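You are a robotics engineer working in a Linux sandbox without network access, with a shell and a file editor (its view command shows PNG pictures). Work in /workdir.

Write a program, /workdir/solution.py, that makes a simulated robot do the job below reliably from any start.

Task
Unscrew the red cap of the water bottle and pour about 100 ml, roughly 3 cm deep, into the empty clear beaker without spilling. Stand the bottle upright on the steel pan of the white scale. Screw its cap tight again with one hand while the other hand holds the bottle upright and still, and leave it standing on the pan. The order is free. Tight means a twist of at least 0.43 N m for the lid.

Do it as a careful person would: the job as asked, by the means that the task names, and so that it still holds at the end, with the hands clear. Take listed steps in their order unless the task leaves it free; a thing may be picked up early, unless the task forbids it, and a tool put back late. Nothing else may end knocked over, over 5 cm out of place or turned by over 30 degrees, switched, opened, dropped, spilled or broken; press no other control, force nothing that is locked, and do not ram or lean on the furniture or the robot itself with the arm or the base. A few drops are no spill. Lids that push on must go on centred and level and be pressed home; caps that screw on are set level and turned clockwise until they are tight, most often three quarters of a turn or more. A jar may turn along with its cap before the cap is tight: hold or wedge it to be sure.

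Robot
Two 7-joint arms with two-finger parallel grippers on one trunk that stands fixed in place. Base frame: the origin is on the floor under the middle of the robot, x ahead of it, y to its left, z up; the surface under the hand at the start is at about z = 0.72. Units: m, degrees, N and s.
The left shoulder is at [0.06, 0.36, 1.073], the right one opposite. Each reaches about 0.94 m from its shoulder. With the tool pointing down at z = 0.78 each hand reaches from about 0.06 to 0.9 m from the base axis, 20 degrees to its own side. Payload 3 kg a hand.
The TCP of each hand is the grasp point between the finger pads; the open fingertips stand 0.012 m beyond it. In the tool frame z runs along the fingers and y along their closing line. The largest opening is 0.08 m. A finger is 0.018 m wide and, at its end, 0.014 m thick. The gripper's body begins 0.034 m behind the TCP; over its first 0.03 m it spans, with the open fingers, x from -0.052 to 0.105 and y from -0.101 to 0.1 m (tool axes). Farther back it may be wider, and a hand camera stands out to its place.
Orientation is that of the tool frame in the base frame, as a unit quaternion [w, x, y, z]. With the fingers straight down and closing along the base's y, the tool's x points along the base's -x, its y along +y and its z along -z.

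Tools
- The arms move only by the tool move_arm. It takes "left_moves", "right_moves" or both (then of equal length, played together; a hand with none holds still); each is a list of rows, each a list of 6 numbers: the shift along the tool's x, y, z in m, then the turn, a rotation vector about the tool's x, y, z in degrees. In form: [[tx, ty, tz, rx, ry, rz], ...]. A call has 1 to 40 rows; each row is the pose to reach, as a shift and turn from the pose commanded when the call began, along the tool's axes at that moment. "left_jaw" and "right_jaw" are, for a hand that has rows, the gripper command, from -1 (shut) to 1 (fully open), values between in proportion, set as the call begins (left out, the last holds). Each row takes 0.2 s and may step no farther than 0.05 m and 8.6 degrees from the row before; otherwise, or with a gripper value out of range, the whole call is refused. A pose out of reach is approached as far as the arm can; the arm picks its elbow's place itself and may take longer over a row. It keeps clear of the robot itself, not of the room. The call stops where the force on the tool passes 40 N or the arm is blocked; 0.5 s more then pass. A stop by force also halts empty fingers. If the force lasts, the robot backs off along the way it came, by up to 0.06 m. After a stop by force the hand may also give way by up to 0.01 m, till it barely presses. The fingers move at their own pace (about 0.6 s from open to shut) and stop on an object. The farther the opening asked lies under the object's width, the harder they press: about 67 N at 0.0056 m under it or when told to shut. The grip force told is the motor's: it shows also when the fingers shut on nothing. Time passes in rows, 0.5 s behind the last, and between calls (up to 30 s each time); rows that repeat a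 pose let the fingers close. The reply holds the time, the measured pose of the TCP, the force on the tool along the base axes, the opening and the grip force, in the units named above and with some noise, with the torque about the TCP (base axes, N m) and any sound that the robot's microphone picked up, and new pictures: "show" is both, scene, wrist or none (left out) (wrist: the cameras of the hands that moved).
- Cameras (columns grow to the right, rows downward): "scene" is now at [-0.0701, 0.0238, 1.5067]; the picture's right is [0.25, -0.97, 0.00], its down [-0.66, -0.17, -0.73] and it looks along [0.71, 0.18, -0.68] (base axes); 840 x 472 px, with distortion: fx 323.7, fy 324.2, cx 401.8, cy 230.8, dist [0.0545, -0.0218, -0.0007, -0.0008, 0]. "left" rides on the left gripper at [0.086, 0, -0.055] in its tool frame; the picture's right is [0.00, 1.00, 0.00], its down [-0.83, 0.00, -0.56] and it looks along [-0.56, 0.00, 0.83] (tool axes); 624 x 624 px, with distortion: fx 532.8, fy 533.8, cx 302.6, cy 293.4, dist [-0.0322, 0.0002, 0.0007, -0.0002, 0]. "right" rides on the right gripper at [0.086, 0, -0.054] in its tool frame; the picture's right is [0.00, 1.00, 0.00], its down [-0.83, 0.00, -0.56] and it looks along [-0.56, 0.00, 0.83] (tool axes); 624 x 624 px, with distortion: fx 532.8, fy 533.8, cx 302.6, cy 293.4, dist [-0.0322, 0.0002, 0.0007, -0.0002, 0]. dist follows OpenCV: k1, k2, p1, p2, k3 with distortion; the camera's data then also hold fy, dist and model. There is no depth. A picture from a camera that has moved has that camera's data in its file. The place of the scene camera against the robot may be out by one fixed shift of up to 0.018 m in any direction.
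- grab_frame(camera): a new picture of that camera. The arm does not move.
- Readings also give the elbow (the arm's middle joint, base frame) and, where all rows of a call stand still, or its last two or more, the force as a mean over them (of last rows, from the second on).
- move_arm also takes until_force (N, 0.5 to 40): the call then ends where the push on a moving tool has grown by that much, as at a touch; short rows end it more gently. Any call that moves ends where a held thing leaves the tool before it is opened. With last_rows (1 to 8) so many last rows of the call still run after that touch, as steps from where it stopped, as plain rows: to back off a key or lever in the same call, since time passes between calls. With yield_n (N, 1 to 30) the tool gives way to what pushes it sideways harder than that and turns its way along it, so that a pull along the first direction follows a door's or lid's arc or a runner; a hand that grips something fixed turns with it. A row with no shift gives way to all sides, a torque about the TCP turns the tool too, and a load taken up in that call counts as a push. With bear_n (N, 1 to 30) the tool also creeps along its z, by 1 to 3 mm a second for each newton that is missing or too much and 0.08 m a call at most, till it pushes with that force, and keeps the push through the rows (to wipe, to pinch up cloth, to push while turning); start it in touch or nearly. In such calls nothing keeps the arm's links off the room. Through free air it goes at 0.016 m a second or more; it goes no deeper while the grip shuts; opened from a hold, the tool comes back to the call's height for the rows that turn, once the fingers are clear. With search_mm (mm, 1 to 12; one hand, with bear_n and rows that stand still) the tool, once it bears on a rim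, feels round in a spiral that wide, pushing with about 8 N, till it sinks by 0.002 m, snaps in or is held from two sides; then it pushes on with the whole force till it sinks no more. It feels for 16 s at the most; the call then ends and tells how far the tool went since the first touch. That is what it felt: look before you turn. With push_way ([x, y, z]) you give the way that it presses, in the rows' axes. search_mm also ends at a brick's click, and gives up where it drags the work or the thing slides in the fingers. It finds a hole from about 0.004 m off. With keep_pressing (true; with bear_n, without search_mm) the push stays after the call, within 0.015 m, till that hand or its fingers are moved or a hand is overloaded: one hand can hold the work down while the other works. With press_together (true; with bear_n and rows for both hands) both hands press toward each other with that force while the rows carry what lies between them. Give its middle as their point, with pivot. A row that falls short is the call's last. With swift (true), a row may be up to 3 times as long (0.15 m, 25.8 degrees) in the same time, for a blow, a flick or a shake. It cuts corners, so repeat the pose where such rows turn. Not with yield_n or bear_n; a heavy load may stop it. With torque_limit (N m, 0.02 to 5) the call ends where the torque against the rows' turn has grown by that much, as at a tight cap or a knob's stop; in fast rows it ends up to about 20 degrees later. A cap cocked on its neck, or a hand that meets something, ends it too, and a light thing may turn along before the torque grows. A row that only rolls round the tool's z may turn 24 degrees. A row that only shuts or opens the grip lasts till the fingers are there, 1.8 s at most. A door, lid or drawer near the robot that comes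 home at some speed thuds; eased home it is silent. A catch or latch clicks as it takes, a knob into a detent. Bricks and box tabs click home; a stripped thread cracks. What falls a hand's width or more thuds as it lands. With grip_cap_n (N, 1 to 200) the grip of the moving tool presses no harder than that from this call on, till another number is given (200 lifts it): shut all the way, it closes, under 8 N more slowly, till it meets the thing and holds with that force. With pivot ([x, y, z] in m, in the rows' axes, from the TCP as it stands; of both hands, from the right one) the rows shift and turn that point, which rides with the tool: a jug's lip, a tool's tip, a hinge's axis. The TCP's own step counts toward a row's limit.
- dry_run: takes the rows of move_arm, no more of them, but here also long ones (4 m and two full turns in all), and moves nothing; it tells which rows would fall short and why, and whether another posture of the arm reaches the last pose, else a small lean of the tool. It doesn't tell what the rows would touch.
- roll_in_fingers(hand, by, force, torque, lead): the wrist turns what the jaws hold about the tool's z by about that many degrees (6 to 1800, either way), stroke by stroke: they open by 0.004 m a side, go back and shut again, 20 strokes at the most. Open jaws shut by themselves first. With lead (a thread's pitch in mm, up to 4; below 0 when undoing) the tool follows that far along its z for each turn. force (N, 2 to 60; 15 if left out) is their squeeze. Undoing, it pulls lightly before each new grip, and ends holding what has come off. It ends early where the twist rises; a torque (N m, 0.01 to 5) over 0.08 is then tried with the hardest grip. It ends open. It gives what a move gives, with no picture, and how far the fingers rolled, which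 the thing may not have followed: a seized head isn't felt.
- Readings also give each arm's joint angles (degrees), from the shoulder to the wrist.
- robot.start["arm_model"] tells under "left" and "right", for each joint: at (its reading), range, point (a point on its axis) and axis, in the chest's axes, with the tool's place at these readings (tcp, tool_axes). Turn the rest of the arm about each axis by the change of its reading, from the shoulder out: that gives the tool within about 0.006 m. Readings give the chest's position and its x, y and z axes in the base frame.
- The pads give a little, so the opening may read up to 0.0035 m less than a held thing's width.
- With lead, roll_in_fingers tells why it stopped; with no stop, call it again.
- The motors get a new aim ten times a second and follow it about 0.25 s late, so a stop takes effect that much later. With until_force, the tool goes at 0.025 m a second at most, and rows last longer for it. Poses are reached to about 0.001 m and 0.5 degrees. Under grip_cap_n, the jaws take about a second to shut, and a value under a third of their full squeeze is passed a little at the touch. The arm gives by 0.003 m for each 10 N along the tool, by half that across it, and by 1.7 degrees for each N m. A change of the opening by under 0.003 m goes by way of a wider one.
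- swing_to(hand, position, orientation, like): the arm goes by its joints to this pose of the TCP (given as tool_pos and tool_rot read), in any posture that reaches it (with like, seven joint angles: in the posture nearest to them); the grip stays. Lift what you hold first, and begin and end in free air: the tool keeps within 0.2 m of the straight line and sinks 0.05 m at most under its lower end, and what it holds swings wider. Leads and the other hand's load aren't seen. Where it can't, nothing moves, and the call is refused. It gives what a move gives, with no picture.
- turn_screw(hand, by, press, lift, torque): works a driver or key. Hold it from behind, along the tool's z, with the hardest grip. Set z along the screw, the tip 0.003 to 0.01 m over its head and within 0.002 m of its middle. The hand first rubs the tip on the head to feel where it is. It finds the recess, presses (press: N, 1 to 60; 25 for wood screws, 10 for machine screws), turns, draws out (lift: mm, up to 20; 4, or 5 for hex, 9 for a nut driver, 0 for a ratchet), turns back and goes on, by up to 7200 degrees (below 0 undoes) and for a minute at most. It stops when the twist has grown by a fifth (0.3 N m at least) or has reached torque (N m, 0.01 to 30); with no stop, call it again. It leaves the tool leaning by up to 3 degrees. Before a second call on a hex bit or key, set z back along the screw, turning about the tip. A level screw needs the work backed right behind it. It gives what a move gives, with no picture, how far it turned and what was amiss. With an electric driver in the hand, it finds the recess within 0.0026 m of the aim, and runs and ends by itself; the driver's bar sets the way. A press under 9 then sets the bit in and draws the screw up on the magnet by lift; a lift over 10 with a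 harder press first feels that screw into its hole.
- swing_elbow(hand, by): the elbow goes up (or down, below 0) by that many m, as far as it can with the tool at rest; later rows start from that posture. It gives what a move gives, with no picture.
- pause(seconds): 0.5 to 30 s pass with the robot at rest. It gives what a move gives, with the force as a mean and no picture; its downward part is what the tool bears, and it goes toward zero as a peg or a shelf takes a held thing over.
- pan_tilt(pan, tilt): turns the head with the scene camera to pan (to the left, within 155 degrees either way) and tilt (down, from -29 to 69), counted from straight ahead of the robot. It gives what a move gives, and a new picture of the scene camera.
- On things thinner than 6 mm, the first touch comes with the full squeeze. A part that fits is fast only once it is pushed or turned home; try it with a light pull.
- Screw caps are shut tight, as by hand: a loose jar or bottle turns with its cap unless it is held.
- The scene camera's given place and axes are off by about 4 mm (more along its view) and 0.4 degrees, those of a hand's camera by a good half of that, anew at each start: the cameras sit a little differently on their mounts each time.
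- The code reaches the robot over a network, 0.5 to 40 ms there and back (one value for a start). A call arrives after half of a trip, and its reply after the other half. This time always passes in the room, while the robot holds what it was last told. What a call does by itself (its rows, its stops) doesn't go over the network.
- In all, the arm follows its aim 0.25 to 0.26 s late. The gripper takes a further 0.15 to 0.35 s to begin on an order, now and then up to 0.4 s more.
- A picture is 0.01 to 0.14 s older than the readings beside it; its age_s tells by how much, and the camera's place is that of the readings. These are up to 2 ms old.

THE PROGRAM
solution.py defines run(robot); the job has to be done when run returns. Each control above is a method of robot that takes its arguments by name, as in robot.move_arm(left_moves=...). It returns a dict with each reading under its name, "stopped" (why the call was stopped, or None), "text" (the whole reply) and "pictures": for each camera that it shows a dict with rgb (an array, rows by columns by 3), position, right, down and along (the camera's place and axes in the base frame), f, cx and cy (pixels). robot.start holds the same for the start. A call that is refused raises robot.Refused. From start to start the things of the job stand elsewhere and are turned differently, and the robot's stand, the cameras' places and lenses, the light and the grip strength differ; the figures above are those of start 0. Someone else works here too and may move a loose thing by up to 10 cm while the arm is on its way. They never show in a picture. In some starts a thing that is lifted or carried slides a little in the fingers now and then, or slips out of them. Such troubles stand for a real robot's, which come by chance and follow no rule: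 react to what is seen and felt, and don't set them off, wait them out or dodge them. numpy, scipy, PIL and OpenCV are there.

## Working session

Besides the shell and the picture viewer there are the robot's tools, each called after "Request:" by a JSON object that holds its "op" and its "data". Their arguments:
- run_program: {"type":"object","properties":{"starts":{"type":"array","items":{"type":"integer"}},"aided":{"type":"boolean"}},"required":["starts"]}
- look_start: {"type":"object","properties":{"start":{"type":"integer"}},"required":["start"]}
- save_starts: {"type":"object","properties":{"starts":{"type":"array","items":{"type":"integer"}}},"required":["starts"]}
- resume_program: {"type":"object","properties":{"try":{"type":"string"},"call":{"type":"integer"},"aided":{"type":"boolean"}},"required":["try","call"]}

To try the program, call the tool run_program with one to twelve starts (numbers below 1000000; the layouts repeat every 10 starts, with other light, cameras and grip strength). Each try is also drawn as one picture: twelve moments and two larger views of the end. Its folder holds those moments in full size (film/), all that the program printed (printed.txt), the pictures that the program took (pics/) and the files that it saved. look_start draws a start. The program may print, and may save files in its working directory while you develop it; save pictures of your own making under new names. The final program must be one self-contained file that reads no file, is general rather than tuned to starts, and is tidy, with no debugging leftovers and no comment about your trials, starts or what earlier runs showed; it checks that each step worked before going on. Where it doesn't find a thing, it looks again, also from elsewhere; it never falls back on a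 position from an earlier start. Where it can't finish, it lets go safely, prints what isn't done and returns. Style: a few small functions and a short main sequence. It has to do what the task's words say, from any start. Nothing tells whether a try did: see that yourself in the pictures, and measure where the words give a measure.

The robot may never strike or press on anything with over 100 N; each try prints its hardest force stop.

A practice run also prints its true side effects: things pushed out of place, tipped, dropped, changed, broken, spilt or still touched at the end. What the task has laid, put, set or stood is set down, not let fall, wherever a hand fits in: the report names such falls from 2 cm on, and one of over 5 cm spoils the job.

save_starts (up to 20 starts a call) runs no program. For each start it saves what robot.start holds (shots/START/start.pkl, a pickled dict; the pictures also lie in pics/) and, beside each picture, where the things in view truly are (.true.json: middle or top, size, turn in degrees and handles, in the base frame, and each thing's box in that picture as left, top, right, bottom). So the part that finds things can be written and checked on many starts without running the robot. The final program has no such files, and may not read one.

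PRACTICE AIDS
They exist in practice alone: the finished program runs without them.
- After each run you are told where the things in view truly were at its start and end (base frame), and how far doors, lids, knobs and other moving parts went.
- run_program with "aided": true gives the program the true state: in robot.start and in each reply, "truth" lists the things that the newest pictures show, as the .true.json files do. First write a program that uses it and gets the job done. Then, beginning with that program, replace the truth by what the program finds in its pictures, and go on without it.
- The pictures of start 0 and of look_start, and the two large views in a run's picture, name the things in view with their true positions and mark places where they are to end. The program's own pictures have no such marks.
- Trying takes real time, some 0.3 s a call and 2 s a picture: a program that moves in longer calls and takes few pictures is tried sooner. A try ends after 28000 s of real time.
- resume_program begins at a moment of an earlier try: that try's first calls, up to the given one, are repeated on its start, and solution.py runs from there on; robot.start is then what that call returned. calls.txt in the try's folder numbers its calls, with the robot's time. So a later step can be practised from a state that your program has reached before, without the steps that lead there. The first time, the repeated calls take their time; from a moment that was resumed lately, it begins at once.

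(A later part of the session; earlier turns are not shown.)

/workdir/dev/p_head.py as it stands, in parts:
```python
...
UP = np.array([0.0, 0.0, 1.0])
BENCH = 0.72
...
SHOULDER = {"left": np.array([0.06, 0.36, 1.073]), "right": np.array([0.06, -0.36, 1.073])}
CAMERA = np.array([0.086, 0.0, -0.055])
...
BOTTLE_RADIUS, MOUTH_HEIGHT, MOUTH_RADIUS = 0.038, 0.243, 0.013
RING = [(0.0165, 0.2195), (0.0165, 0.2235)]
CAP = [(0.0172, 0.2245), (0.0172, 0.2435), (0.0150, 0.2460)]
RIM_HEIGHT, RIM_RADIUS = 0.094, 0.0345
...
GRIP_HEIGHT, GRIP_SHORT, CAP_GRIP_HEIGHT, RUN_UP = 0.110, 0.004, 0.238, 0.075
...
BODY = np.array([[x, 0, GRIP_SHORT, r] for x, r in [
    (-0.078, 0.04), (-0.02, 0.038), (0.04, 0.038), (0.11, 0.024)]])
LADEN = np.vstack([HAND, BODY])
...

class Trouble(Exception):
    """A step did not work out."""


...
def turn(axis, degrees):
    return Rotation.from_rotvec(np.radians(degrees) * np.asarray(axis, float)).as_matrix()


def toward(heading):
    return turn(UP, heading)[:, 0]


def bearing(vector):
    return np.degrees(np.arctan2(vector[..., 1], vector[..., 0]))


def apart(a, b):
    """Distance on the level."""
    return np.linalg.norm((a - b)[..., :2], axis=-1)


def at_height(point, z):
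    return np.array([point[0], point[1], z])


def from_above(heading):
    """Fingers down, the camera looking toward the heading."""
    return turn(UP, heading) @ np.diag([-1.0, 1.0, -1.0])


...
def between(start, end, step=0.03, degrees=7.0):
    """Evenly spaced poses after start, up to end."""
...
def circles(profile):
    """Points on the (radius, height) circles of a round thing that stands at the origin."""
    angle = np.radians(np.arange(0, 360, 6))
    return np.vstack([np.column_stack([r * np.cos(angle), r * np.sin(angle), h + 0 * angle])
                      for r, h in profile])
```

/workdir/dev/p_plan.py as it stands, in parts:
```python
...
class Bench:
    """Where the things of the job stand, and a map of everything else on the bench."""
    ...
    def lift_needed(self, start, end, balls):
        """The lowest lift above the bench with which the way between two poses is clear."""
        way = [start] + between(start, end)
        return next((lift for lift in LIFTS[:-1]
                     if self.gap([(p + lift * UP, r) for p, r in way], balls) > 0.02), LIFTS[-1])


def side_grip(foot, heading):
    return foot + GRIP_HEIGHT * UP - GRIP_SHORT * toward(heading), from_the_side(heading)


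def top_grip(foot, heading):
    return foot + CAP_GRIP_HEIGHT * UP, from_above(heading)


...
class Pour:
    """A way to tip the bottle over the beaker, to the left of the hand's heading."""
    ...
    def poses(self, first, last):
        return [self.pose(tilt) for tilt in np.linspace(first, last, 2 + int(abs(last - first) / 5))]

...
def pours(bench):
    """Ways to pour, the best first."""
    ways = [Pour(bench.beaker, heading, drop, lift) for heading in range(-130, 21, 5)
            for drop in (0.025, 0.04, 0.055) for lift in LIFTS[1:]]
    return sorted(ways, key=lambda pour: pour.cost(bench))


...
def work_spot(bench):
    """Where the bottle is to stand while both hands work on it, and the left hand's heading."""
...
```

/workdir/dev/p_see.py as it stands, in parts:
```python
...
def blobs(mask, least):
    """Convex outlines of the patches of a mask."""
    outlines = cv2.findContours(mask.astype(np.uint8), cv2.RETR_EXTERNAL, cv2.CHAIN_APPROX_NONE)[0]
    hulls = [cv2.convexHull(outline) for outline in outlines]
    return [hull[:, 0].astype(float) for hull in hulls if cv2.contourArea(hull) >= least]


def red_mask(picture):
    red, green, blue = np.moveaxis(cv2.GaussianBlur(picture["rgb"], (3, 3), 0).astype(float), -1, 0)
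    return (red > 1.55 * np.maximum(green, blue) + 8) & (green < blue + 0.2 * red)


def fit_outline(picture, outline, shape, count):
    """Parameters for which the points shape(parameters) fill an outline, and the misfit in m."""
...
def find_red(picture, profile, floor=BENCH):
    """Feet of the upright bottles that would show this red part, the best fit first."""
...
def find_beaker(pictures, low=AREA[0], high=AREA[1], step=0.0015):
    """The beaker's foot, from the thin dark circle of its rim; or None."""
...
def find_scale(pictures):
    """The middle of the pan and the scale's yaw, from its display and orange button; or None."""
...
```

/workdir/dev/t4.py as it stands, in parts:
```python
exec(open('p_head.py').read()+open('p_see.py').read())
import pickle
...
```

View /tmp/m.png

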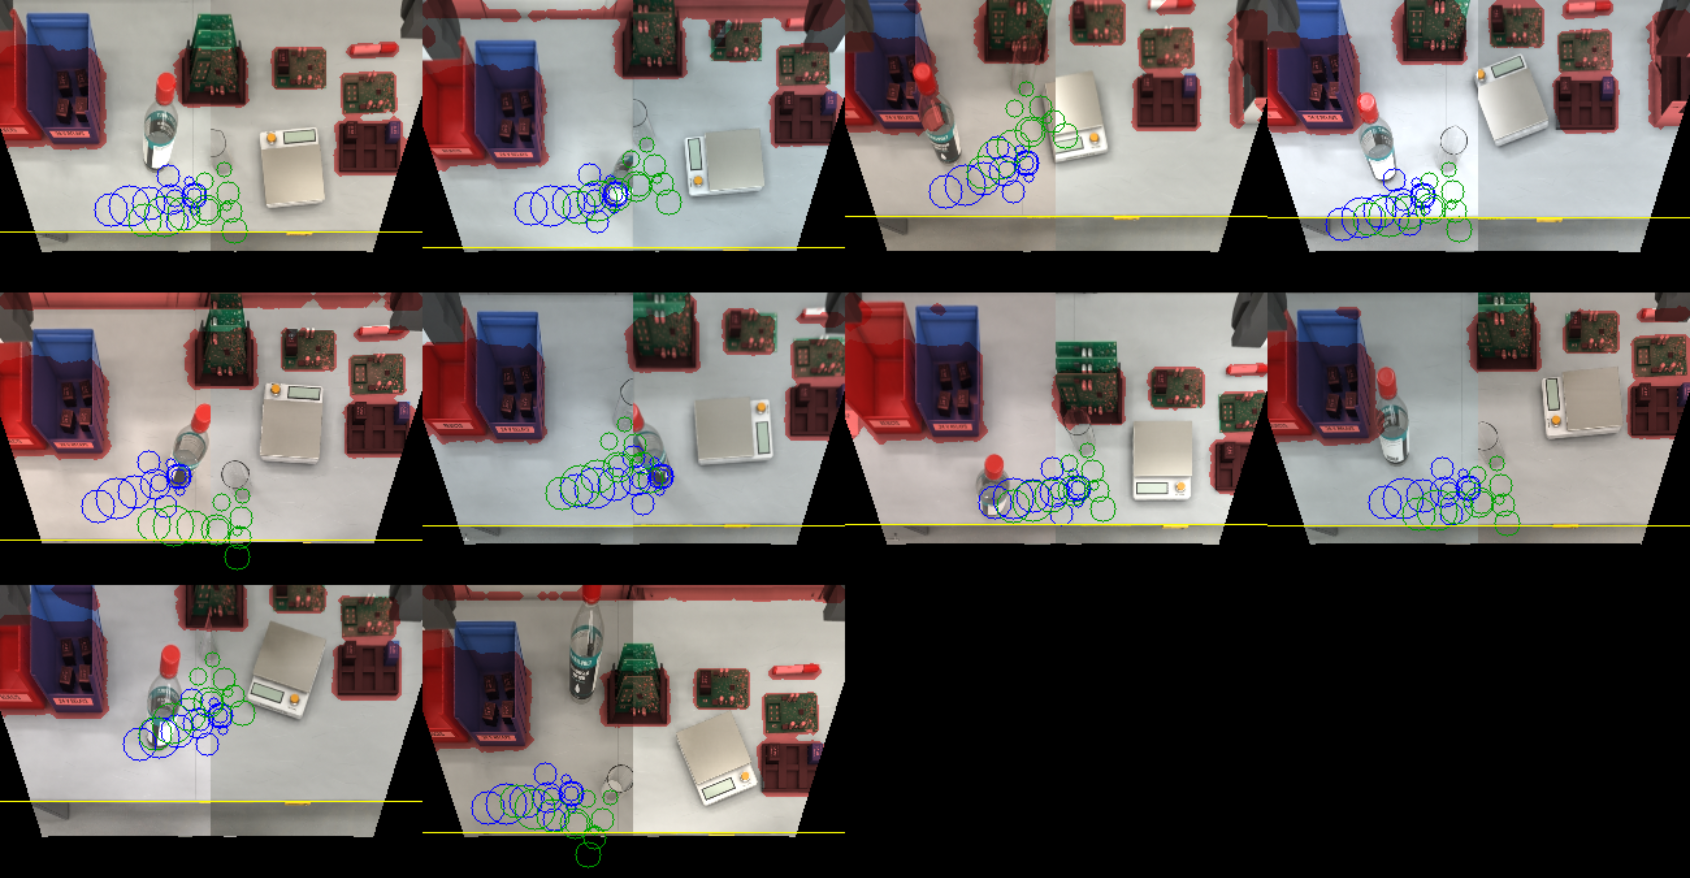

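```bash
cd /workdir/dev; cat > p_move.py <<'E'


# ---------------------------------------------------------------- moving

class Hand:
    """One arm with its gripper and camera. Both hands share the newest readings."""

    def __init__(self, robot, side, readings):
        self.robot, self.side, self.readings = robot, side, readings

    def __getitem__(self, name):
        return self.readings[f"{self.side}_{name}"]

    @property
    def pose(self):
        rotation = Rotation.from_quat(np.roll(self["tool_rot"], -1))
        return np.array(self["tool_pos"]), rotation.as_matrix()

    def outward(self, point):
        return bearing(point - SHOULDER[self.side])

    def do(self, control, **arguments):
        """Use a control of the robot; tells why it stopped, or None."""
        self.readings.update(getattr(self.robot, control)(**arguments))
        return self.readings["stopped"]

    def play(self, rows, **options):
        return self.do("move_arm", **{f"{self.side}_moves": np.array(rows, float).tolist()}, **options)

    def rows(self, poses):
        position, rotation = self.pose
        return [[*(p - position) @ rotation,
                 *Rotation.from_matrix(rotation.T @ r).as_rotvec(degrees=True)] for p, r in poses]

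    def go(self, *poses, step=0.035, degrees=7.0):
        """Move through the poses in free air."""
        way = [pose for start, end in zip([self.pose, *poses], poses)
               for pose in between(start, end, step, degrees)] + [poses[-1]] * 2
        for first in range(0, len(way) - 2, 22):
            last = first + 22 if first + 24 < len(way) else None
            stopped = self.play(self.rows(way[first:last]))
            if stopped:
                raise Trouble(f"the {self.side} arm was stopped: {stopped}")

    def settle(self, pose):
        """Move to a pose and correct what is missing."""
        for _ in range(4):
            self.go(pose, step=0.02)
            if np.linalg.norm(self.pose[0] - pose[0]) < 0.0005:
                break
        if np.linalg.norm(self.pose[0] - pose[0]) > 0.004:
            raise Trouble(f"the {self.side} arm does not reach far enough")

    def touches(self, pose, force, step=0.005):
        """Move slowly toward a pose; True if something was met on the way."""
        way = between(self.pose, pose, max(step, np.linalg.norm(pose[0] - self.pose[0]) / 36))
        return self.play(self.rows(way + [pose]), until_force=force) is not None

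    def rise(self, z):
        position, rotation = self.pose
        if position[2] < z - 0.005:
            self.go((at_height(position, z), rotation))

    def travel(self, pose):
        """Go to a pose by way of a height that clears the bottle."""
        z = max(min(pose[0][2], HIGH), self.pose[0][2])
        self.go((at_height(self.pose[0], z), self.pose[1]), (at_height(pose[0], z), pose[1]), pose)

    def swing(self, pose, posture):
        quaternion = np.roll(Rotation.from_matrix(pose[1]).as_quat(), 1)
        self.do("swing_to", hand=self.side, position=pose[0].tolist(),
                orientation=quaternion.tolist(), like=posture)

    def unwind(self):
        """Roll the right wrist back to the middle of its range."""
        roll = -45 - self["joint angles"][6]
        self.play([[0, 0, 0, 0, 0, a] for a in np.linspace(0, roll, 3 + int(abs(roll) / 15))[1:]])

    def jaws(self, width, force=200):
        """Ask for an opening and wait for the fingers; tells the opening that they reach."""
        self.play([[0] * 6], grip_cap_n=force, **{f"{self.side}_jaw": width / 0.04 - 1})
        self.do("pause", seconds=1.0)
        return self["gripper_width"]

    def load(self, seconds):
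        """The weight that the hand bears, in N."""
        self.do("pause", seconds=seconds)
        return -self["mean force"][2]

    def look(self):
        return self.robot.grab_frame(camera=self.side)["pictures"][self.side]
E
cat > p_job.py <<'E'


# ---------------------------------------------------------------- looking for things

def survey(left, right):
    """Look over the bench from several sides until the bottle, beaker and scale are found."""
    pictures = []
    for stations in STATIONS:
        for hand, (x, y, heading) in zip((left, right), stations):
            hand.travel((np.array([x, y, 1.22]), from_above(heading)))
            pictures.append(hand.look())
        if len(pictures) >= 4:
            bottles = [foot for picture in pictures for foot in find_red(picture, RING + CAP)]
            beaker, scale = find_beaker(pictures), find_scale(pictures[::-1])
            if bottles and beaker is not None and scale:
                return Bench(pictures, np.median(bottles, axis=0), beaker, scale)
    raise Trouble("the bottle, the beaker or the scale is not to be seen")


def view_of(hand, target, distance, twist):
    """A pose from which the hand's camera looks down at a target, past the fingers."""
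    rotation = from_above(hand.outward(target) + twist) @ turn([0, 1, 0], -8)
    return target - rotation @ (CAMERA + distance * np.array([-0.56, 0, 0.83])), rotation


def search(hand, target, find, distance=0.4):
    """Look at a target, if need be from other sides, until find(picture) gives something."""
    for twist, farther in (30, 0), (65, 0), (-10, 0), (45, 0.1), (-45, 0.1):
        hand.travel(view_of(hand, target, distance + farther, INWARD[hand.side] * twist))
        found = find(hand.look())
        if found is not None:
            return found
    raise Trouble("a thing is no longer to be seen where it stood")


def nearest_red(picture, profile, guess, within):
    feet = [foot for foot in find_red(picture, profile, guess[2]) if apart(foot, guess) < within]
    return min(feet, key=lambda foot: apart(foot, guess), default=None)


def measure_neck(hand, guess, profile):
    """The bottle's foot, from two close views whose camera errors cancel; the hand ends above it."""
    for _ in range(4):
        middle = hand.outward(guess) + 35 * INWARD[hand.side]
        feet, turns = [], []
        for heading in middle + 50, middle - 50:
            hand.travel(top_grip(guess + HOVER * UP, heading))
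            feet.append(nearest_red(hand.look(), profile, guess, 0.012))
            turns.append(turn(UP, heading)[:2, :2])
        if not any(foot is None for foot in feet):
            error = np.linalg.solve(turns[0] - turns[1], (feet[0] - feet[1])[:2])
            if np.linalg.norm(error) < 0.008:
                return feet[0] - [*turns[0] @ error, 0]
        guess = search(hand, guess + 0.23 * UP, lambda p: nearest_red(p, profile, guess, 0.2), 0.3)
    raise Trouble("the bottle's neck cannot be made out")


# ---------------------------------------------------------------- the steps of the job

def park(hand):
    hand.travel((np.array([0.38, -0.4 * INWARD[hand.side], HIGH]), from_above(0)))


def grip_cap(hand, foot):
    """Close the fingers on the cap from above."""
    heading = hand.outward(foot) + 35 * INWARD[hand.side]
    hand.jaws(0.06)
    hand.settle(top_grip(foot + 0.03 * UP, heading))
    if hand.touches(top_grip(foot, heading), 5):
        raise Trouble("the fingers do not get round the cap")
    hand.settle(top_grip(foot, heading))
    if not 0.029 < hand.jaws(0) < 0.038:
        raise Trouble("the fingers missed the cap")


def set_down(hand, z):
    """Lower the bottle until it stands; z is the hand's height that is expected then."""
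    position, rotation = hand.pose
    if not hand.touches((at_height(position, z - 0.012), rotation), 3, step=0.003):
        raise Trouble("the bottle finds nothing to stand on")


def carry(hand, bench, target):
    """Take the closed bottle by its cap and stand it at the target."""
    bench.bottle = foot = measure_neck(hand, bench.bottle, RING + CAP)
    grip_cap(hand, foot)
    rotation = hand.pose[1]
    lift = bench.lift_needed(side_grip(foot, 0), side_grip(at_height(target, BENCH), 0), BODY)
    z = BENCH + lift + CAP_GRIP_HEIGHT
    hand.go((at_height(foot, z), rotation), step=0.015)
    heading = hand.outward(target) + 35 * INWARD[hand.side]
    hand.go((at_height(target, z), from_above(heading)), step=0.02)
    hand.settle((at_height(target, z), from_above(heading)))
    set_down(hand, target[2] + CAP_GRIP_HEIGHT)
    bench.bottle = target
    hand.jaws(0.07)
    hand.rise(target[2] + CAP_GRIP_HEIGHT + HOVER)


def grip_body(left, foot, heading):
    """Close the left hand round the bottle, softly enough not to crush it."""
    grip = side_grip(foot, heading)
    if left.touches(grip, 3):
        raise Trouble("the fingers do not get round the bottle")
    left.settle(grip)
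    if not 0.06 < left.jaws(0, force=35) < 0.075:
        raise Trouble("the fingers missed the bottle")


def take_hold(left, right, bench):
    """Bring the bottle to where both hands reach it and hold it there with the left hand."""
    park(right)
    for _ in range(5):
        spot, heading = work_spot(bench)
        if spot is not bench.bottle:
            carry(left, bench, spot)
            continue
        position, rotation = side_grip(spot - RUN_UP * toward(heading), heading)
        left.rise(HIGH)
        left.swing((at_height(position, HIGH), rotation), SIDE_POSTURE)
        left.jaws(0.08)
        left.go((position, rotation), step=0.025)
        bench.bottle = measure_neck(right, spot, RING + CAP)
        if apart(bench.bottle, spot) < 0.015:
            left.settle(side_grip(bench.bottle - RUN_UP * toward(heading), heading))
            grip_body(left, bench.bottle, heading)
            return heading
        park(right)
        left.rise(HIGH)
        left.swing((np.array([0.4, 0.36, HIGH]), from_above(0)), TOP_POSTURE)
    raise Trouble("the bottle does not stay where the hands can work on it")


def unscrew(right, bench):
    bench.bottle = measure_neck(right, bench.bottle, RING + CAP)
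    grip_cap(right, bench.bottle)
    for _ in range(3):
        right.do("roll_in_fingers", hand="right", by=-900, force=40, torque=2, lead=-3)
        if "come off" in right.readings["text"]:
            right.rise(BENCH + CAP_GRIP_HEIGHT + HOVER)
            right.unwind()
            return
    raise Trouble("the cap does not come off")


def find_lip(picture, pose, lip):
    """Where the bottle's lip is in the tool frame, from the red ring below it; or None."""
    ring = circles(RING)[:, [2, 0, 1]] + lip + [-MOUTH_HEIGHT, MOUTH_RADIUS, 0]
    def shape(slide):
        return pose[0] + (ring + [slide[0], 0, slide[1]]) @ pose[1].T
    fits = [fit_outline(picture, outline, shape, 2) for outline in blobs(red_mask(picture), 25)]
    slides = [s for s, misfit in fits if misfit < 0.003 and np.linalg.norm(s) < 0.04]
    return lip + [slides[0][0], 0, slides[0][1]] if slides else None


def beaker_near(picture, guess):
    return find_beaker([picture], guess - 0.17, guess + 0.17, 0.001)


def bring_over(left, right, bench):
    """Lift the open bottle and bring it, upright, next to the beaker; tells the way to pour."""
    for _ in range(4):
        rim = bench.beaker + RIM_HEIGHT * UP
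        bench.beaker = search(right, rim, lambda picture: beaker_near(picture, rim), 0.42)
        pour = pours(bench)[0]
        shift(left, bench, pour.pose(0))
        seen = beaker_near(right.look(), rim)
        if seen is not None and apart(seen, bench.beaker) < 0.006:
            return pour
    raise Trouble("the beaker does not stay in place")


def shift(left, bench, pose):
    """Move the upright bottle in the left hand to a pose, as low as the things around allow."""
    ends = left.pose, pose
    low = [(at_height(p, BENCH + GRIP_HEIGHT), r) for p, r in ends]
    lift = max(bench.lift_needed(*low, LADEN), 0.03)
    left.go(*[(at_height(p, max(p[2], BENCH + GRIP_HEIGHT + lift)), r) for p, r in ends], pose,
            step=0.015, degrees=4)


def pour_by_weight(left, right, pour):
    """Tip the bottle bit by bit until it is lighter by the water wanted; tells the ml poured."""
    tilt, poured = 74.0, 0.0
    left.go(*pour.poses(0, tilt), step=0.015, degrees=5.5)
    full = left.load(30)
    while poured < WATER - 7 and tilt < 110:
        lip = find_lip(right.look(), left.pose, pour.lip)
        pour.lip = pour.lip if lip is None else lip
        tilt += 3 if tilt < 85 and poured < 20 else np.clip((WATER - poured) / 40, 0.2, 1.2)
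        left.go(pour.pose(tilt), step=0.005, degrees=0.5)
        left.load(3)
        poured = ML_PER_NEWTON * (full - left.load(8 if poured < 20 else 25))
    left.go(*pour.poses(tilt, 0), step=0.015, degrees=5.5)
    return poured


def stand_back(left, bench, heading):
    """Stand the open bottle where it was opened, and let it settle upright."""
    shift(left, bench, side_grip(bench.bottle + 0.03 * UP, heading))
    set_down(left, BENCH + GRIP_HEIGHT)
    left.jaws(0.08)


def screw_on(left, right, bench, heading):
    bench.bottle = measure_neck(right, bench.bottle, RING)
    grip_body(left, bench.bottle, heading)
    bench.bottle = foot = measure_neck(right, bench.bottle, RING)
    yaw = right.outward(foot) + 35
    right.settle(top_grip(foot + 0.028 * UP, yaw))
    right.touches(top_grip(foot - 0.004 * UP, yaw), 4, step=0.003)
    if right.pose[0][2] > BENCH + CAP_GRIP_HEIGHT + 0.009:
        right.play([[0] * 6] * 3, bear_n=6, search_mm=5)
    if right.pose[0][2] > BENCH + CAP_GRIP_HEIGHT + 0.009:
        raise Trouble("the cap does not go over the neck")
    for _ in range(3):
        right.do("roll_in_fingers", hand="right", by=900, force=40, torque=TIGHT, lead=3)
        if "rose to the torque" in right.readings["text"]:
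            right.jaws(0.06)
            right.rise(BENCH + CAP_GRIP_HEIGHT + HOVER)
            right.unwind()
            return
    raise Trouble("the cap does not get tight")


def stand_on_pan(left, right, bench, heading):
    left.jaws(0.08)
    left.go(side_grip(bench.bottle - RUN_UP * toward(heading), heading), step=0.015)
    bench.pan, bench.scale_yaw = search(right, bench.pan, lambda p: find_scale([p]), 0.45)
    carry(right, bench, bench.pan)
    bench.bottle = measure_neck(right, bench.bottle, RING + CAP)


def run(robot):
    readings = dict(robot.start)
    left, right = Hand(robot, "left", readings), Hand(robot, "right", readings)
    try:
        bench = survey(left, right)
        heading = take_hold(left, right, bench)
        unscrew(right, bench)
        poured = pour_by_weight(left, right, bring_over(left, right, bench))
        stand_back(left, bench, heading)
        screw_on(left, right, bench, heading)
        stand_on_pan(left, right, bench, heading)
        right.rise(HIGH)
        left.rise(HIGH)
        print(f"Done: about {poured:.0f} ml poured.")
    except (Trouble, robot.Refused) as trouble:
        print("Not done:", trouble)
E
python3 - <<'E'
h=open('p_head.py').read()
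h=h.replace('''

class Trouble''','''HOVER, HIGH = 0.05, 1.12
INWARD = {"left": -1, "right": 1}
TOP_POSTURE, SIDE_POSTURE = [0, 0, 0, 110, 0, 70, 0], [-25, -15, 25, 150, 100, 85, 45]
STATIONS = [((0.31, 0.26, 0), (0.31, -0.16, 0)), ((0.66, 0.42, -90), (0.66, -0.28, 90)),
            ((0.45, 0.3, 40), (0.45, -0.25, -35)), ((0.6, 0.2, 0), (0.6, -0.2, 0))]
WATER, ML_PER_NEWTON, TIGHT = 100, 102, 0.65


class Trouble''',1).replace("0.165)\n\n\nHOVER","0.165)\nHOVER")
open('p_head.py','w').write(h)
E
cat > harness.py <<'E'


# ================================================================ development harness
import functools, traceback
np.set_printoptions(precision=4, suppress=True, linewidth=200)
_log = open("log.txt", "w")
def _p(*a): print(*a, file=_log, flush=True)
def _f(x):
    if isinstance(x, np.ndarray): return str(x.round(4)) if x.size < 5 else "arr"
    if isinstance(x, (tuple, list)): return "(" + ",".join(map(_f, x[:3])) + ")"
    if isinstance(x, Pour): return f"Pour(h={x.heading},drop={x.drop},lift={x.lift})"
    if isinstance(x, Hand): return x.side
    if isinstance(x, (float, np.floating)): return f"{x:.4g}"
    if isinstance(x, (int, str, type(None))): return str(x)
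    return "."
def _wrap(name, enter):
    fn = globals()[name]
    @functools.wraps(fn)
    def w(*a, **k):
        if enter: _p(">>", name, *[_f(x) for x in a if _f(x) != "."])
        r = fn(*a, **k)
        if r is not None or not enter: _p("<<", name, _f(r))
        return r
    globals()[name] = w
import types, re
for _n, _v in list(globals().items()):
    if isinstance(_v, types.FunctionType) and _v.__code__.co_firstlineno >= survey.__code__.co_firstlineno if False else False: pass
_first = survey.__code__.co_firstlineno
for _n, _v in list(globals().items()):
    if isinstance(_v, types.FunctionType) and not _n.startswith("_") and _n not in ("run", "view_of") and _v.__code__.co_filename == _f.__code__.co_filename:
        if _v.__code__.co_firstlineno >= _first: _wrap(_n, not _n.startswith(("find", "nearest", "beaker_near")))
_wrap("work_spot", False)
class _Proxy:
    def __init__(s, robot):
        s.r, s.start, s.Refused, s.n, s.seen, s.side = robot, robot.start, robot.Refused, 0, {}, "left"
    def __getattr__(s, name):
        def call(**k):
            r = getattr(s.r, name)(**k); s.n += 1
            side = k.get("hand") or ("left" if "left_moves" in k else "right" if "right_moves" in k else None)
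            s.side = side = side or s.side
            opts = {a: (len(b) if a.endswith("moves") else b) for a, b in k.items() if a not in ("hand", "position", "orientation", "like")}
            opts = " ".join(f"{a.replace('_moves','').replace('left','L').replace('right','R')}={_f(b)}" for a, b in opts.items())
            if name == "dry_run": _p(f"{s.n} dry_run", {a: b for a, b in r.items() if a != "pictures"}); return r
            line = f"{s.n} t{r['clock']:.0f} {name[:5]} {opts}"
            if name != "grab_frame":
                F = r.get(side + "_mean force", r[side + "_wrist_force"])
                line += f" {side[0]}{r[side+'_tool_pos']} F{F} w{r[side+'_gripper_width']}"
                if name != "pause": line += f" q{[round(q) for q in r[side+'_joint angles']]}"
                if name == "roll_in_fingers" or "torque_limit" in k: line += f" T{r[side+'_torque']}"
            extra = [l for l in r["text"].split("\n") if l and not l.startswith(("left_", "right_", "chest", "head pan", "clock", "picture", "truth"))]
            if name != "grab_frame" and extra: line += " !! " + " | ".join(extra)[:330]
            _p(line.replace(", ", ","))
            for th in r.get("truth") or []:
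                key = th["name"]
                if key in ("lid", "deionised water bottle", "lab beaker", "top of the scale pan", "board rack"):
                    c = np.array(th.get("centre", th.get("top")))
                    if key not in s.seen or np.linalg.norm(c - s.seen[key]) > 0.0015:
                        s.seen[key] = c
                        _p("      TRUE", key[-10:], c, {a: b for a, b in th.items() if a not in ("name", "centre", "top", "size", "box")})
            return r
        return call
_run = run
def run(robot):
    try: _run(_Proxy(robot))
    except Exception: _p(traceback.format_exc()); raise
E
cat > mk.sh <<'E'
#!/bin/sh
cd /workdir/dev
if [ "$1" = clean ]; then cat p_head.py p_see.py p_plan.py p_move.py p_job.py > ../solution.py
else cat p_head.py p_see.py p_plan.py p_move.py p_job.py harness.py $1 > ../solution.py; fi
cd /tmp && python3 -c "exec(compile(open('/workdir/solution.py').read(),'s','exec'))" && wc -l /workdir/solution.py
E
chmod +x mk.sh; ./mk.sh; python3 - <<'E'
exec(open('/workdir/dev/p_head.py').read())
R=from_above(0)@turn([0,1,0],-8); print(R[:,2], R@[-.56,0,.83])
E
```

```text
761 /workdir/solution.py
[ 0.1391731   0.         -0.99026807] [ 0.67006379  0.         -0.74398556]
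```

Request:
{"op": "run_program", "data": {"starts": [0,1], "aided": true}}

```text
start 0: the program crashed; ended at 3 s after 2 calls; force stops 0; side effects: none; picture: runs/014_start0/film.png
truly, at the start (base frame, m): deionised water bottle middle [0.548, 0.213, 0.841], turned 55.0 degrees; lab beaker middle [0.543, 0.015, 0.767], turned 140.0 degrees; top of the scale pan top [0.489, -0.196, 0.76], turned 95.0 degrees; lid middle [0.548, 0.213, 0.955], turned 55.0 degrees; scale tare button middle [0.594, -0.134, 0.759], slid to -0.0 (shut 0.0, open 0.004); scale pan middle [0.489, -0.196, 0.757], slid to 0.0002 (shut 0.0, open 0.004); counting scale middle [0.519, -0.193, 0.738], turned 95.0 degrees; relay middle [0.69, 0.429, 0.739], turned -92.0 degrees
truly, at the end (base frame, m): deionised water bottle middle [0.548, 0.213, 0.841], turned 55.0 degrees; lab beaker middle [0.543, 0.015, 0.767], turned 140.0 degrees; top of the scale pan top [0.489, -0.196, 0.76], turned 95.0 degrees; lid middle [0.548, 0.213, 0.955], turned 55.0 degrees; scale tare button middle [0.594, -0.134, 0.759], slid to -0.0 (shut 0.0, open 0.004); scale pan middle [0.489, -0.196, 0.757], slid to 0.0002 (shut 0.0, open 0.004); counting scale middle [0.519, -0.193, 0.738], turned 95.0 degrees
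truly, parts that move: scale tare button slides from 0 (shut) to 4 (open) mm: -0 at the start, -0 to -0 on the way, -0 at the end; scale pan slides from 0 (shut) to 4 (open) mm: 0.2 at the start, 0.2 to 0.2 on the way, 0.2 at the end
Traceback (most recent call last):
  File "solution.py", line 760, in run
    try: _run(_Proxy(robot))
         ~~~~^^^^^^^^^^^^^^^
  File "solution.py", line 685, in run
    bench = survey(left, right)
  File "solution.py", line 717, in w
    r = fn(*a, **k)
  File "solution.py", line 458, in survey
    pictures.append(hand.look())
                    ~~~~~~~~~^^
  File "solution.py", line 447, in look
    return self.robot.grab_frame(camera=self.side)["pictures"][self.side]
           ~~~~~~~~~~~~~~~~~~~~~^^^^^^^^^^^^^^^^^^
  File "solution.py", line 740, in call
    line = f"{s.n} t{r['clock']:.0f} {name[:5]} {opts}"
                     ~^^^^^^^^^
KeyError: 'clock'

start 1: the program crashed; ended at 3 s after 2 calls; force stops 0; side effects: none; picture: runs/014_start1/film.png
truly, at the start (base frame, m): deionised water bottle middle [0.452, 0.107, 0.841], turned 133.0 degrees; lab beaker middle [0.628, 0.016, 0.767], turned -100.0 degrees; top of the scale pan top [0.54, -0.258, 0.76], turned -175.0 degrees; lid middle [0.452, 0.107, 0.955], turned 133.0 degrees; scale pan middle [0.54, -0.258, 0.757], slid to 0.0002 (shut 0.0, open 0.004); scale tare button middle [0.478, -0.153, 0.759], slid to -0.0 (shut 0.0, open 0.004); counting scale middle [0.537, -0.228, 0.738], turned -175.0 degrees
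truly, at the end (base frame, m): deionised water bottle middle [0.452, 0.107, 0.841], turned 133.0 degrees; lab beaker middle [0.628, 0.016, 0.767], turned -100.0 degrees; top of the scale pan top [0.54, -0.258, 0.76], turned -175.0 degrees; lid middle [0.452, 0.107, 0.955], turned 133.0 degrees; scale pan middle [0.54, -0.258, 0.757], slid to 0.0002 (shut 0.0, open 0.004); scale tare button middle [0.478, -0.153, 0.759], slid to -0.0 (shut 0.0, open 0.004); counting scale middle [0.537, -0.228, 0.738], turned -175.0 degrees
truly, parts that move: scale pan slides from 0 (shut) to 4 (open) mm: 0.2 at the start, 0.2 to 0.2 on the way, 0.2 at the end; scale tare button slides from 0 (shut) to 4 (open) mm: -0 at the start, -0 to -0 on the way, -0 at the end
Traceback (most recent call last):
  File "solution.py", line 760, in run
    try: _run(_Proxy(robot))
         ~~~~^^^^^^^^^^^^^^^
  File "solution.py", line 685, in run
    bench = survey(left, right)
  File "solution.py", line 717, in w
    r = fn(*a, **k)
  File "solution.py", line 458, in survey
    pictures.append(hand.look())
                    ~~~~~~~~~^^
  File "solution.py", line 447, in look
    return self.robot.grab_frame(camera=self.side)["pictures"][self.side]
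           ~~~~~~~~~~~~~~~~~~~~~^^^^^^^^^^^^^^^^^^
  File "solution.py", line 740, in call
    line = f"{s.n} t{r['clock']:.0f} {name[:5]} {opts}"
                     ~^^^^^^^^^
KeyError: 'clock'
```

Request:
{"op": "run_program", "data": {"starts": [0], "aided": true}}

```text
start 0: the program ran to its end; ended at 103 s after 53 calls; force stops 0; side effects: water bottle tipped; water bottle/cap was dropped, not set down; water bottle was dropped, not set down; picture: runs/015_start0/film.png
truly, at the start (base frame, m): deionised water bottle middle [0.548, 0.213, 0.841], turned 55.0 degrees; lab beaker middle [0.543, 0.015, 0.767], turned 140.0 degrees; top of the scale pan top [0.489, -0.196, 0.76], turned 95.0 degrees; lid middle [0.548, 0.213, 0.955], turned 55.0 degrees; scale tare button middle [0.594, -0.134, 0.759], slid to -0.0 (shut 0.0, open 0.004); scale pan middle [0.489, -0.196, 0.757], slid to 0.0002 (shut 0.0, open 0.004); counting scale middle [0.519, -0.193, 0.738], turned 95.0 degrees; relay middle [0.69, 0.429, 0.739], turned -92.0 degrees
truly, at the end (base frame, m): deionised water bottle middle [0.602, 0.082, 0.758], turned 77.0 degrees; lab beaker middle [0.543, 0.015, 0.767], turned 140.0 degrees; top of the scale pan top [0.489, -0.196, 0.76], turned 95.0 degrees; lid middle [0.713, 0.056, 0.758], turned 77.0 degrees; circuit board middle [0.747, 0.04, 0.784], turned -90.0 degrees; scale tare button middle [0.594, -0.134, 0.759], slid to -0.0 (shut 0.0, open 0.004); relay middle [0.69, 0.429, 0.739], turned -92.0 degrees; scale pan middle [0.489, -0.196, 0.757], slid to 0.0002 (shut 0.0, open 0.004); circuit board middle [0.787, 0.04, 0.784], turned -90.0 degrees; counting scale middle [0.519, -0.193, 0.738], turned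 95.0 degrees; board rack middle [0.792, 0.04, 0.745], turned -90.0 degrees; stock bin middle [0.715, 0.455, 0.782], turned -90.0 degrees; relay middle [0.685, 0.483, 0.739], turned -100.0 degrees; circuit board middle [0.827, 0.04, 0.784], turned -90.0 degrees; relay middle [0.77, 0.427, 0.739], turned -76.0 degrees
truly, parts that move: scale tare button slides from 0 (shut) to 4 (open) mm: -0 at the start, -0 to -0 on the way, -0 at the end; scale pan slides from 0 (shut) to 4 (open) mm: 0.2 at the start, 0.2 to 0.2 on the way, 0.2 at the end
Not done: a thing is no longer to be seen where it stood
```

```bash
cd /workdir/runs/015_start0; cut -c1-260 log.txt
```

```text
>> survey left right
1 t3 move_ L=12 l[0.3075,0.2591,1.221] F[-0.37,0.65,0.67] w0.0797 q[10,-53,7,140,6,93,15] !! left joints allow a turn about the tool's z of: [310.0,-170.0]
      TRUE ter bottle [0.548 0.213 0.841] {'yaw': 55.0, 'tilt': 0, 'foot_top_z': [0.72, 0.963]}
      TRUE lab beaker [0.543 0.015 0.767] {'yaw': 140.0, 'tilt': 0, 'foot_top_z': [0.72, 0.815]}
      TRUE  scale pan [ 0.489 -0.196  0.76 ] {'yaw': 95.0}
      TRUE lid [0.548 0.213 0.955] {'yaw': 55.0, 'tilt': 0, 'foot_top_z': [0.944, 0.966]}
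2 t0 grab_ camera=left
3 t6 move_ R=12 r[0.3102,-0.1599,1.2188] F[-0.13,0.21,0.32] w0.08 q[27,-44,8,135,6,88,32] !! right joints allow a turn about the tool's z of: [150.0,-320.0]
4 t0 grab_ camera=right
5 t10 move_ L=17 l[0.6631,0.4216,1.2198] F[0.01,0.06,-0.04] w0.0797 q[15,9,-23,86,4,86,-98] !! left joints allow a turn about the tool's z of: [110.0,-220.0]
6 t0 grab_ camera=left
7 t14 move_ R=17 r[0.6591,-0.2794,1.2208] F[0.3,0.15,0.04] w0.08 q[27,9,-22,86,4,86,-84] !! right joints allow a turn about the tool's z of: [200.0,-120.0]
8 t0 grab_ camera=right
<< survey .
>> take_hold left right
>> park right
9 t20 move_ R=19 r[0.3797,-0.4007,1.12] F[0.27,-0.33,-0.46] w0.08 q[11,-45,-15,150,-11,74,4] !! right joints allow a turn about the tool's z of: [180.0,-260.0]
<< work_spot ([0.45 0.1  0.72],-80)
>> carry left [0.45 0.1  0.72]
>> measure_neck left [0.5488 0.2109 0.72  ] ((0.0165,0.2195),(0.0165,0.2235),(0.0172,0.2245))
10 t28 move_ L=23 l[0.5487,0.2124,1.006] F[0.04,-0.03,0.14] w0.0797 q[24,-2,-7,131,0,51,15] !! left joints allow a turn about the tool's z of: [220.0,-100.0]
      TRUE board rack [0.792 0.04  0.745] {'yaw': -90.0, 'tilt': 0, 'foot_top_z': [0.72, 0.77]}
11 t0 grab_ camera=left
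<< nearest_red [0.5489 0.2121 0.72  ]
12 t33 move_ L=19 l[0.549,0.2097,1.008] F[0.0,0.15,0.1] w0.0797 q[25,-2,-8,131,0,51,-85] !! left joints allow a turn about the tool's z of: [120.0,-200.0]
13 t0 grab_ camera=left
<< nearest_red [0.5465 0.2121 0.72  ]
<< measure_neck [0.5477 0.2131 0.72  ]
>> grip_cap left [0.5477 0.2131 0.72  ]
14 t34 move_ L=1 grip_cap_n=200 L_jaw=0.5 l[0.5489,0.2098,1.008] F[0.16,-0.24,0.2] w0.0599 q[25,-2,-8,131,0,51,-85] !! left joints allow a turn about the tool's z of: [120.0,-200.0]
15 t35 pause seconds=1 l[0.5489,0.2098,1.008] F[0.12,-0.13,0.05] w0.0599
16 t38 move_ L=10 l[0.5475,0.2128,0.9894] F[-0.05,-0.02,-0.12] w0.0599 q[23,-1,-6,132,0,48,-34] !! left joints allow a turn about the tool's z of: [170.0,-150.0]
17 t39 move_ L=3 l[0.5472,0.2137,0.988] F[0.2,-0.19,0.13] w0.0599 q[23,0,-6,132,0,48,-35] !! left joints allow a turn about the tool's z of: [170.0,-150.0]
18 t40 move_ L=3 l[0.5478,0.2127,0.9871] F[-0.35,-0.41,-0.21] w0.0599 q[23,0,-7,132,0,48,-35] !! left joints allow a turn about the tool's z of: [170.0,-150.0]
19 t41 move_ L=3 l[0.5479,0.2129,0.9883] F[-0.1,0.23,0.13] w0.0599 q[23,0,-6,132,0,48,-35] !! left joints allow a turn about the tool's z of: [170.0,-150.0]
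20 t43 move_ L=8 until_force=5 l[0.5472,0.2121,0.958] F[0.6,0.2,0.2] w0.0599 q[23,2,-6,134,1,44,-35] !! left joints allow a turn about the tool's z of: [170.0,-150.0]
21 t44 move_ L=3 l[0.5479,0.2137,0.9581] F[-0.06,0.09,0.38] w0.0599 q[23,2,-6,134,0,44,-35] !! left joints allow a turn about the tool's z of: [170.0,-150.0]
22 t46 move_ L=3 l[0.5475,0.2136,0.9572] F[0.31,-0.1,0.31] w0.0599 q[23,3,-6,134,1,44,-36] !! left joints allow a turn about the tool's z of: [170.0,-150.0]
23 t47 move_ L=3 l[0.5478,0.2133,0.9585] F[0.2,-0.15,0.13] w0.0599 q[23,2,-6,134,1,44,-35] !! left joints allow a turn about the tool's z of: [170.0,-150.0]
24 t48 move_ L=3 l[0.548,0.2131,0.9577] F[0.05,-0.16,0.07] w0.0599 q[23,3,-6,134,0,44,-35] !! left joints allow a turn about the tool's z of: [170.0,-150.0]
25 t49 move_ L=1 grip_cap_n=200 L_jaw=-1 l[0.548,0.2131,0.9577] F[0.05,0.03,0.01] w0.0336 q[23,3,-6,134,0,44,-35] !! left joints allow a turn about the tool's z of: [170.0,-150.0]
26 t51 pause seconds=1 l[0.548,0.2131,0.9577] F[-0.16,-0.16,0.15] w0.0336
27 t52 move_ L=4 l[0.5476,0.2125,0.978] F[-0.06,0.17,-3.04] w0.0336 q[23,0,-6,133,0,47,-35] !! left joints allow a turn about the tool's z of: [170.0,-150.0]
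      TRUE ter bottle [0.547 0.212 0.862] {'yaw': 55.0, 'tilt': 0, 'foot_top_z': [0.74, 0.984]}
      TRUE lid [0.548 0.212 0.976] {'yaw': 55.0, 'tilt': 0, 'foot_top_z': [0.965, 0.987]}
28 t55 move_ L=10 l[0.4497,0.0996,0.9786] F[-0.28,0.15,-3.16] w0.0334 q[31,-6,3,140,0,46,-35] !! left joints allow a turn about the tool's z of: [170.0,-150.0]
      TRUE ter bottle [0.447 0.098 0.862] {'yaw': 38.0, 'tilt': 1, 'foot_top_z': [0.74, 0.985]}
      TRUE lid [0.45  0.099 0.976] {'yaw': 38.0, 'tilt': 1, 'foot_top_z': [0.965, 0.988]}
29 t56 move_ L=3 l[0.4498,0.0999,0.9776] F[0.15,-0.09,-3.22] w0.0334 q[31,-6,3,140,0,46,-35] !! left joints allow a turn about the tool's z of: [170.0,-150.0]
>> set_down left 0.958
30 t58 move_ L=12 until_force=3 l[0.4504,0.1,0.9584] F[0.4,-1.0,-2.6] w0.0331 q[31,-4,3,141,0,43,-35] !! left joints allow a turn about the tool's z of: [170.0,-150.0] | stopped in row 9 (left hand): the force on the tool changed by as much as was asked; the c
      TRUE ter bottle [0.448 0.098 0.842] {'yaw': 37.0, 'tilt': 1, 'foot_top_z': [0.72, 0.965]}
      TRUE lid [0.451 0.1   0.956] {'yaw': 37.0, 'tilt': 1, 'foot_top_z': [0.945, 0.968]}
31 t59 move_ L=1 grip_cap_n=200 L_jaw=0.75 l[0.4502,0.1001,0.9581] F[-0.37,0.03,-0.6] w0.0701 q[31,-4,3,142,0,42,-36] !! left joints allow a turn about the tool's z of: [170.0,-150.0]
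      TRUE ter bottle [0.457 0.101 0.844] {'yaw': 37.0, 'tilt': 6, 'foot_top_z': [0.718, 0.969]}
      TRUE lid [0.467 0.106 0.957] {'yaw': 37.0, 'tilt': 6, 'foot_top_z': [0.944, 0.97]}
32 t61 pause seconds=1 l[0.4503,0.1001,0.9581] F[-0.44,-0.14,-0.26] w0.0701
33 t62 move_ L=4 l[0.4501,0.1012,1.0059] F[-0.42,0.21,-3.13] w0.0701 q[31,-9,3,139,1,50,-36] !! left joints allow a turn about the tool's z of: [170.0,-160.0]
      TRUE ter bottle [0.466 0.107 0.889] {'yaw': 36.0, 'tilt': 1, 'foot_top_z': [0.767, 1.011]}
      TRUE lid [0.467 0.108 1.003] {'yaw': 36.0, 'tilt': 1, 'foot_top_z': [0.992, 1.015]}
<< work_spot ([0.45 0.1  0.72],-80)
34 t67 move_ L=6 l[0.4499,0.0996,1.121] F[0.2,0.04,-2.86] w0.0701 q[30,-16,3,128,1,68,-36] !! left joints allow a turn about the tool's z of: [180.0,-160.0]
      TRUE ter bottle [0.466 0.107 1.004] {'yaw': 36.0, 'tilt': 1, 'foot_top_z': [0.882, 1.126]}
      TRUE lid [0.467 0.106 1.118] {'yaw': 36.0, 'tilt': 1, 'foot_top_z': [1.107, 1.13]}
35 t70 swing  l[0.4362,0.178,1.1201] F[0.6,-0.3,-0.4] w0.0701 q[-22,-25,19,159,99,92,46] !! heard: thud,thud
      TRUE ter bottle [0.602 0.082 0.758] {'yaw': 77.0, 'tilt': 90, 'foot_top_z': [0.705, 0.811]}
36 t71 move_ L=1 grip_cap_n=200 L_jaw=1 l[0.4362,0.178,1.1201] F[0.27,-0.14,0.3] w0.0801 q[-22,-25,19,159,99,92,46] !! left joints allow a turn about the tool's z of: [250.0,-70.0]
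37 t72 pause seconds=1 l[0.4362,0.178,1.1201] F[-0.14,-0.05,-0.08] w0.0801
38 t76 move_ L=14 l[0.438,0.1758,0.8298] F[0.09,0.24,-0.53] w0.0801 q[-22,34,17,145,92,80,2] !! left joints allow a turn about the tool's z of: [210.0,-110.0]
      TRUE lid [0.713 0.056 0.758] {'yaw': 77.0, 'tilt': 90, 'foot_top_z': [0.734, 0.782]}
>> measure_neck right [0.45 0.1  0.72] ((0.0165,0.2195),(0.0165,0.2235),(0.0172,0.2245))
39 t81 move_ R=22 r[0.4506,0.1007,1.0917] F[-1.0,0.2,0.0] w0.08 q[51,9,-1,104,0,67,-85] !! right joints allow a turn about the tool's z of: [200.0,-120.0]
40 t82 move_ R=5 r[0.45,0.0984,1.0093] F[0.15,-0.05,-0.21] w0.08 q[54,13,-5,112,1,56,-86] !! right joints allow a turn about the tool's z of: [210.0,-120.0]
41 t0 grab_ camera=right
<< nearest_red None
42 t86 move_ R=19 r[0.45,0.1005,1.0071] F[-0.02,0.49,0.01] w0.08 q[60,13,-11,111,3,56,13] !! right joints allow a turn about the tool's z of: [110.0,-220.0]
43 t0 grab_ camera=right
<< nearest_red None
>> search right [0.45 0.1  0.95] 0.3
44 t90 move_ R=14 r[0.4301,-0.0071,1.1315] F[-0.07,-0.03,0.36] w0.08 q[61,-12,-17,124,1,61,-37] !! right joints allow a turn about the tool's z of: [160.0,-210.0]
45 t0 grab_ camera=right
<< nearest_red None
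46 t92 move_ R=9 r[0.4964,0.0029,1.1304] F[0.25,0.17,0.0] w0.08 q[60,0,-23,110,8,68,-80] !! right joints allow a turn about the tool's z of: [190.0,-120.0]
47 t0 grab_ camera=right
<< nearest_red None
48 t96 move_ R=15 r[0.3664,0.0313,1.1314] F[0.16,0.52,0.15] w0.08 q[61,-16,-8,129,-4,59,16] !! right joints allow a turn about the tool's z of: [110.0,-260.0]
49 t0 grab_ camera=right
<< nearest_red None
50 t99 move_ R=14 r[0.4639,-0.0756,1.2039] F[-0.14,0.34,0.25] w0.08 q[63,-17,-27,116,-1,74,-57] !! right joints allow a turn about the tool's z of: [180.0,-200.0]
51 t0 grab_ camera=right
<< nearest_red None
52 t103 move_ R=17 r[0.2766,0.0855,1.2056] F[0.07,0.06,-0.03] w0.08 q[57,-15,9,116,-5,75,62] !! right joints allow a turn about the tool's z of: [60.0,-280.0]
53 t0 grab_ camera=right
<< nearest_red None
```

View /workdir/runs/015_start0/film.png

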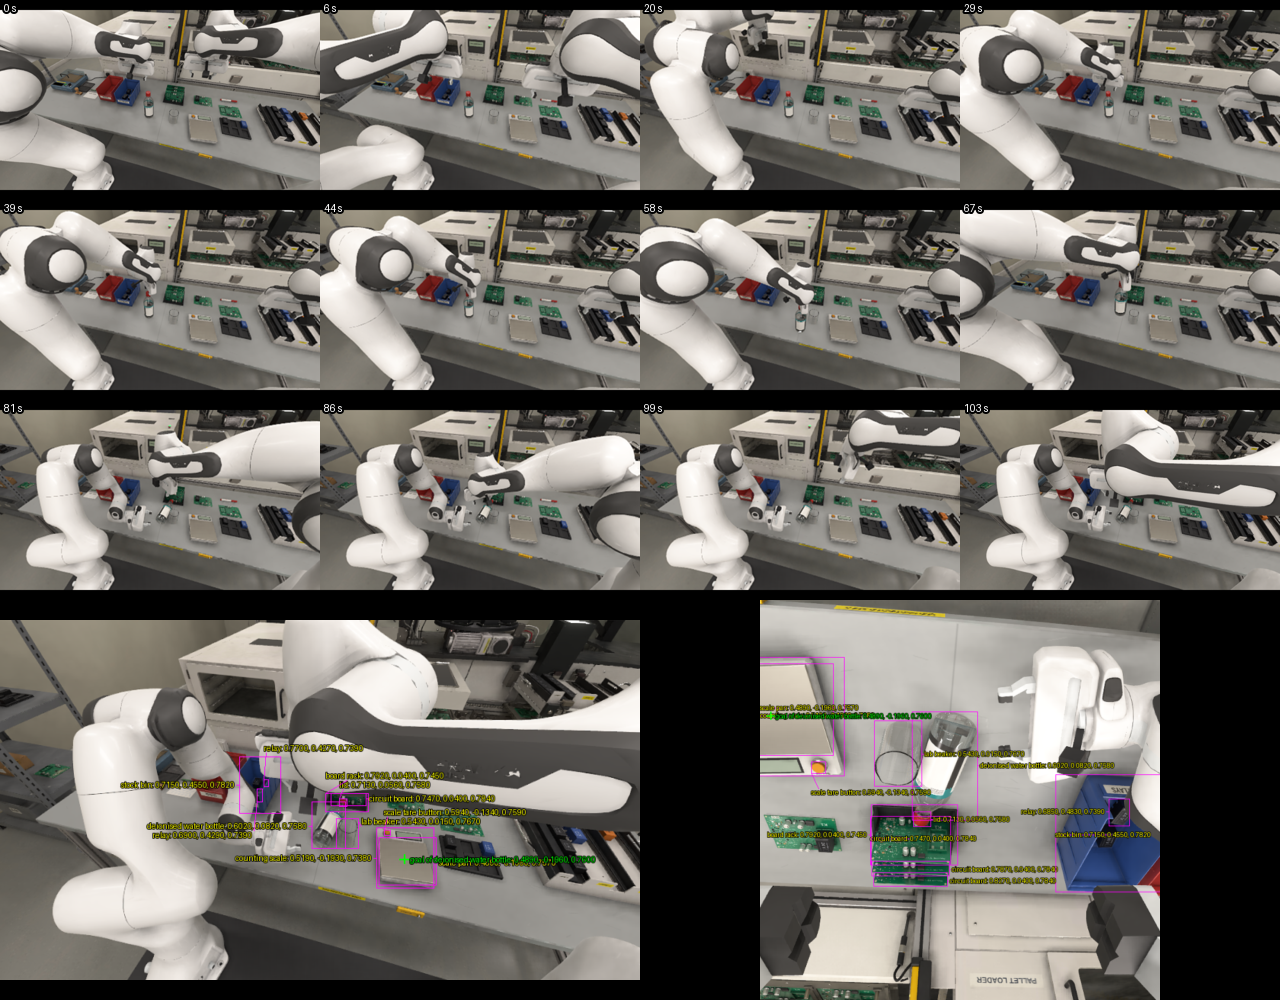

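```bash
cd /workdir/dev; cat > e7.py <<'E'
def _run(robot):
    rd=dict(robot.start); left=Hand(robot,'left',rd); right=Hand(robot,'right',rd)
    def pics(tag):
        cv2.imwrite(tag+'.png',np.hstack([left.look()['rgb'],right.look()['rgb']])[:,:,::-1])
    right.go(view_of(right,np.array([0.45,0.1,0.95]),0.26,-10)[0:1]+(from_above(45)@turn([0,1,0],-30),)) if 0 else None
    R=from_above(45)@turn([0,1,0],-35); t=np.array([0.45,0.1,0.95])
    right.go((t-R@(CAMERA+0.27*np.array([-.56,0,.83])),R))
    pics('a'); left.jaws(0.04); pics('b'); left.jaws(0.05); pics('c'); left.jaws(0.07); pics('d')
E
./mk.sh e7.py
```

```text
767 /workdir/solution.py
```

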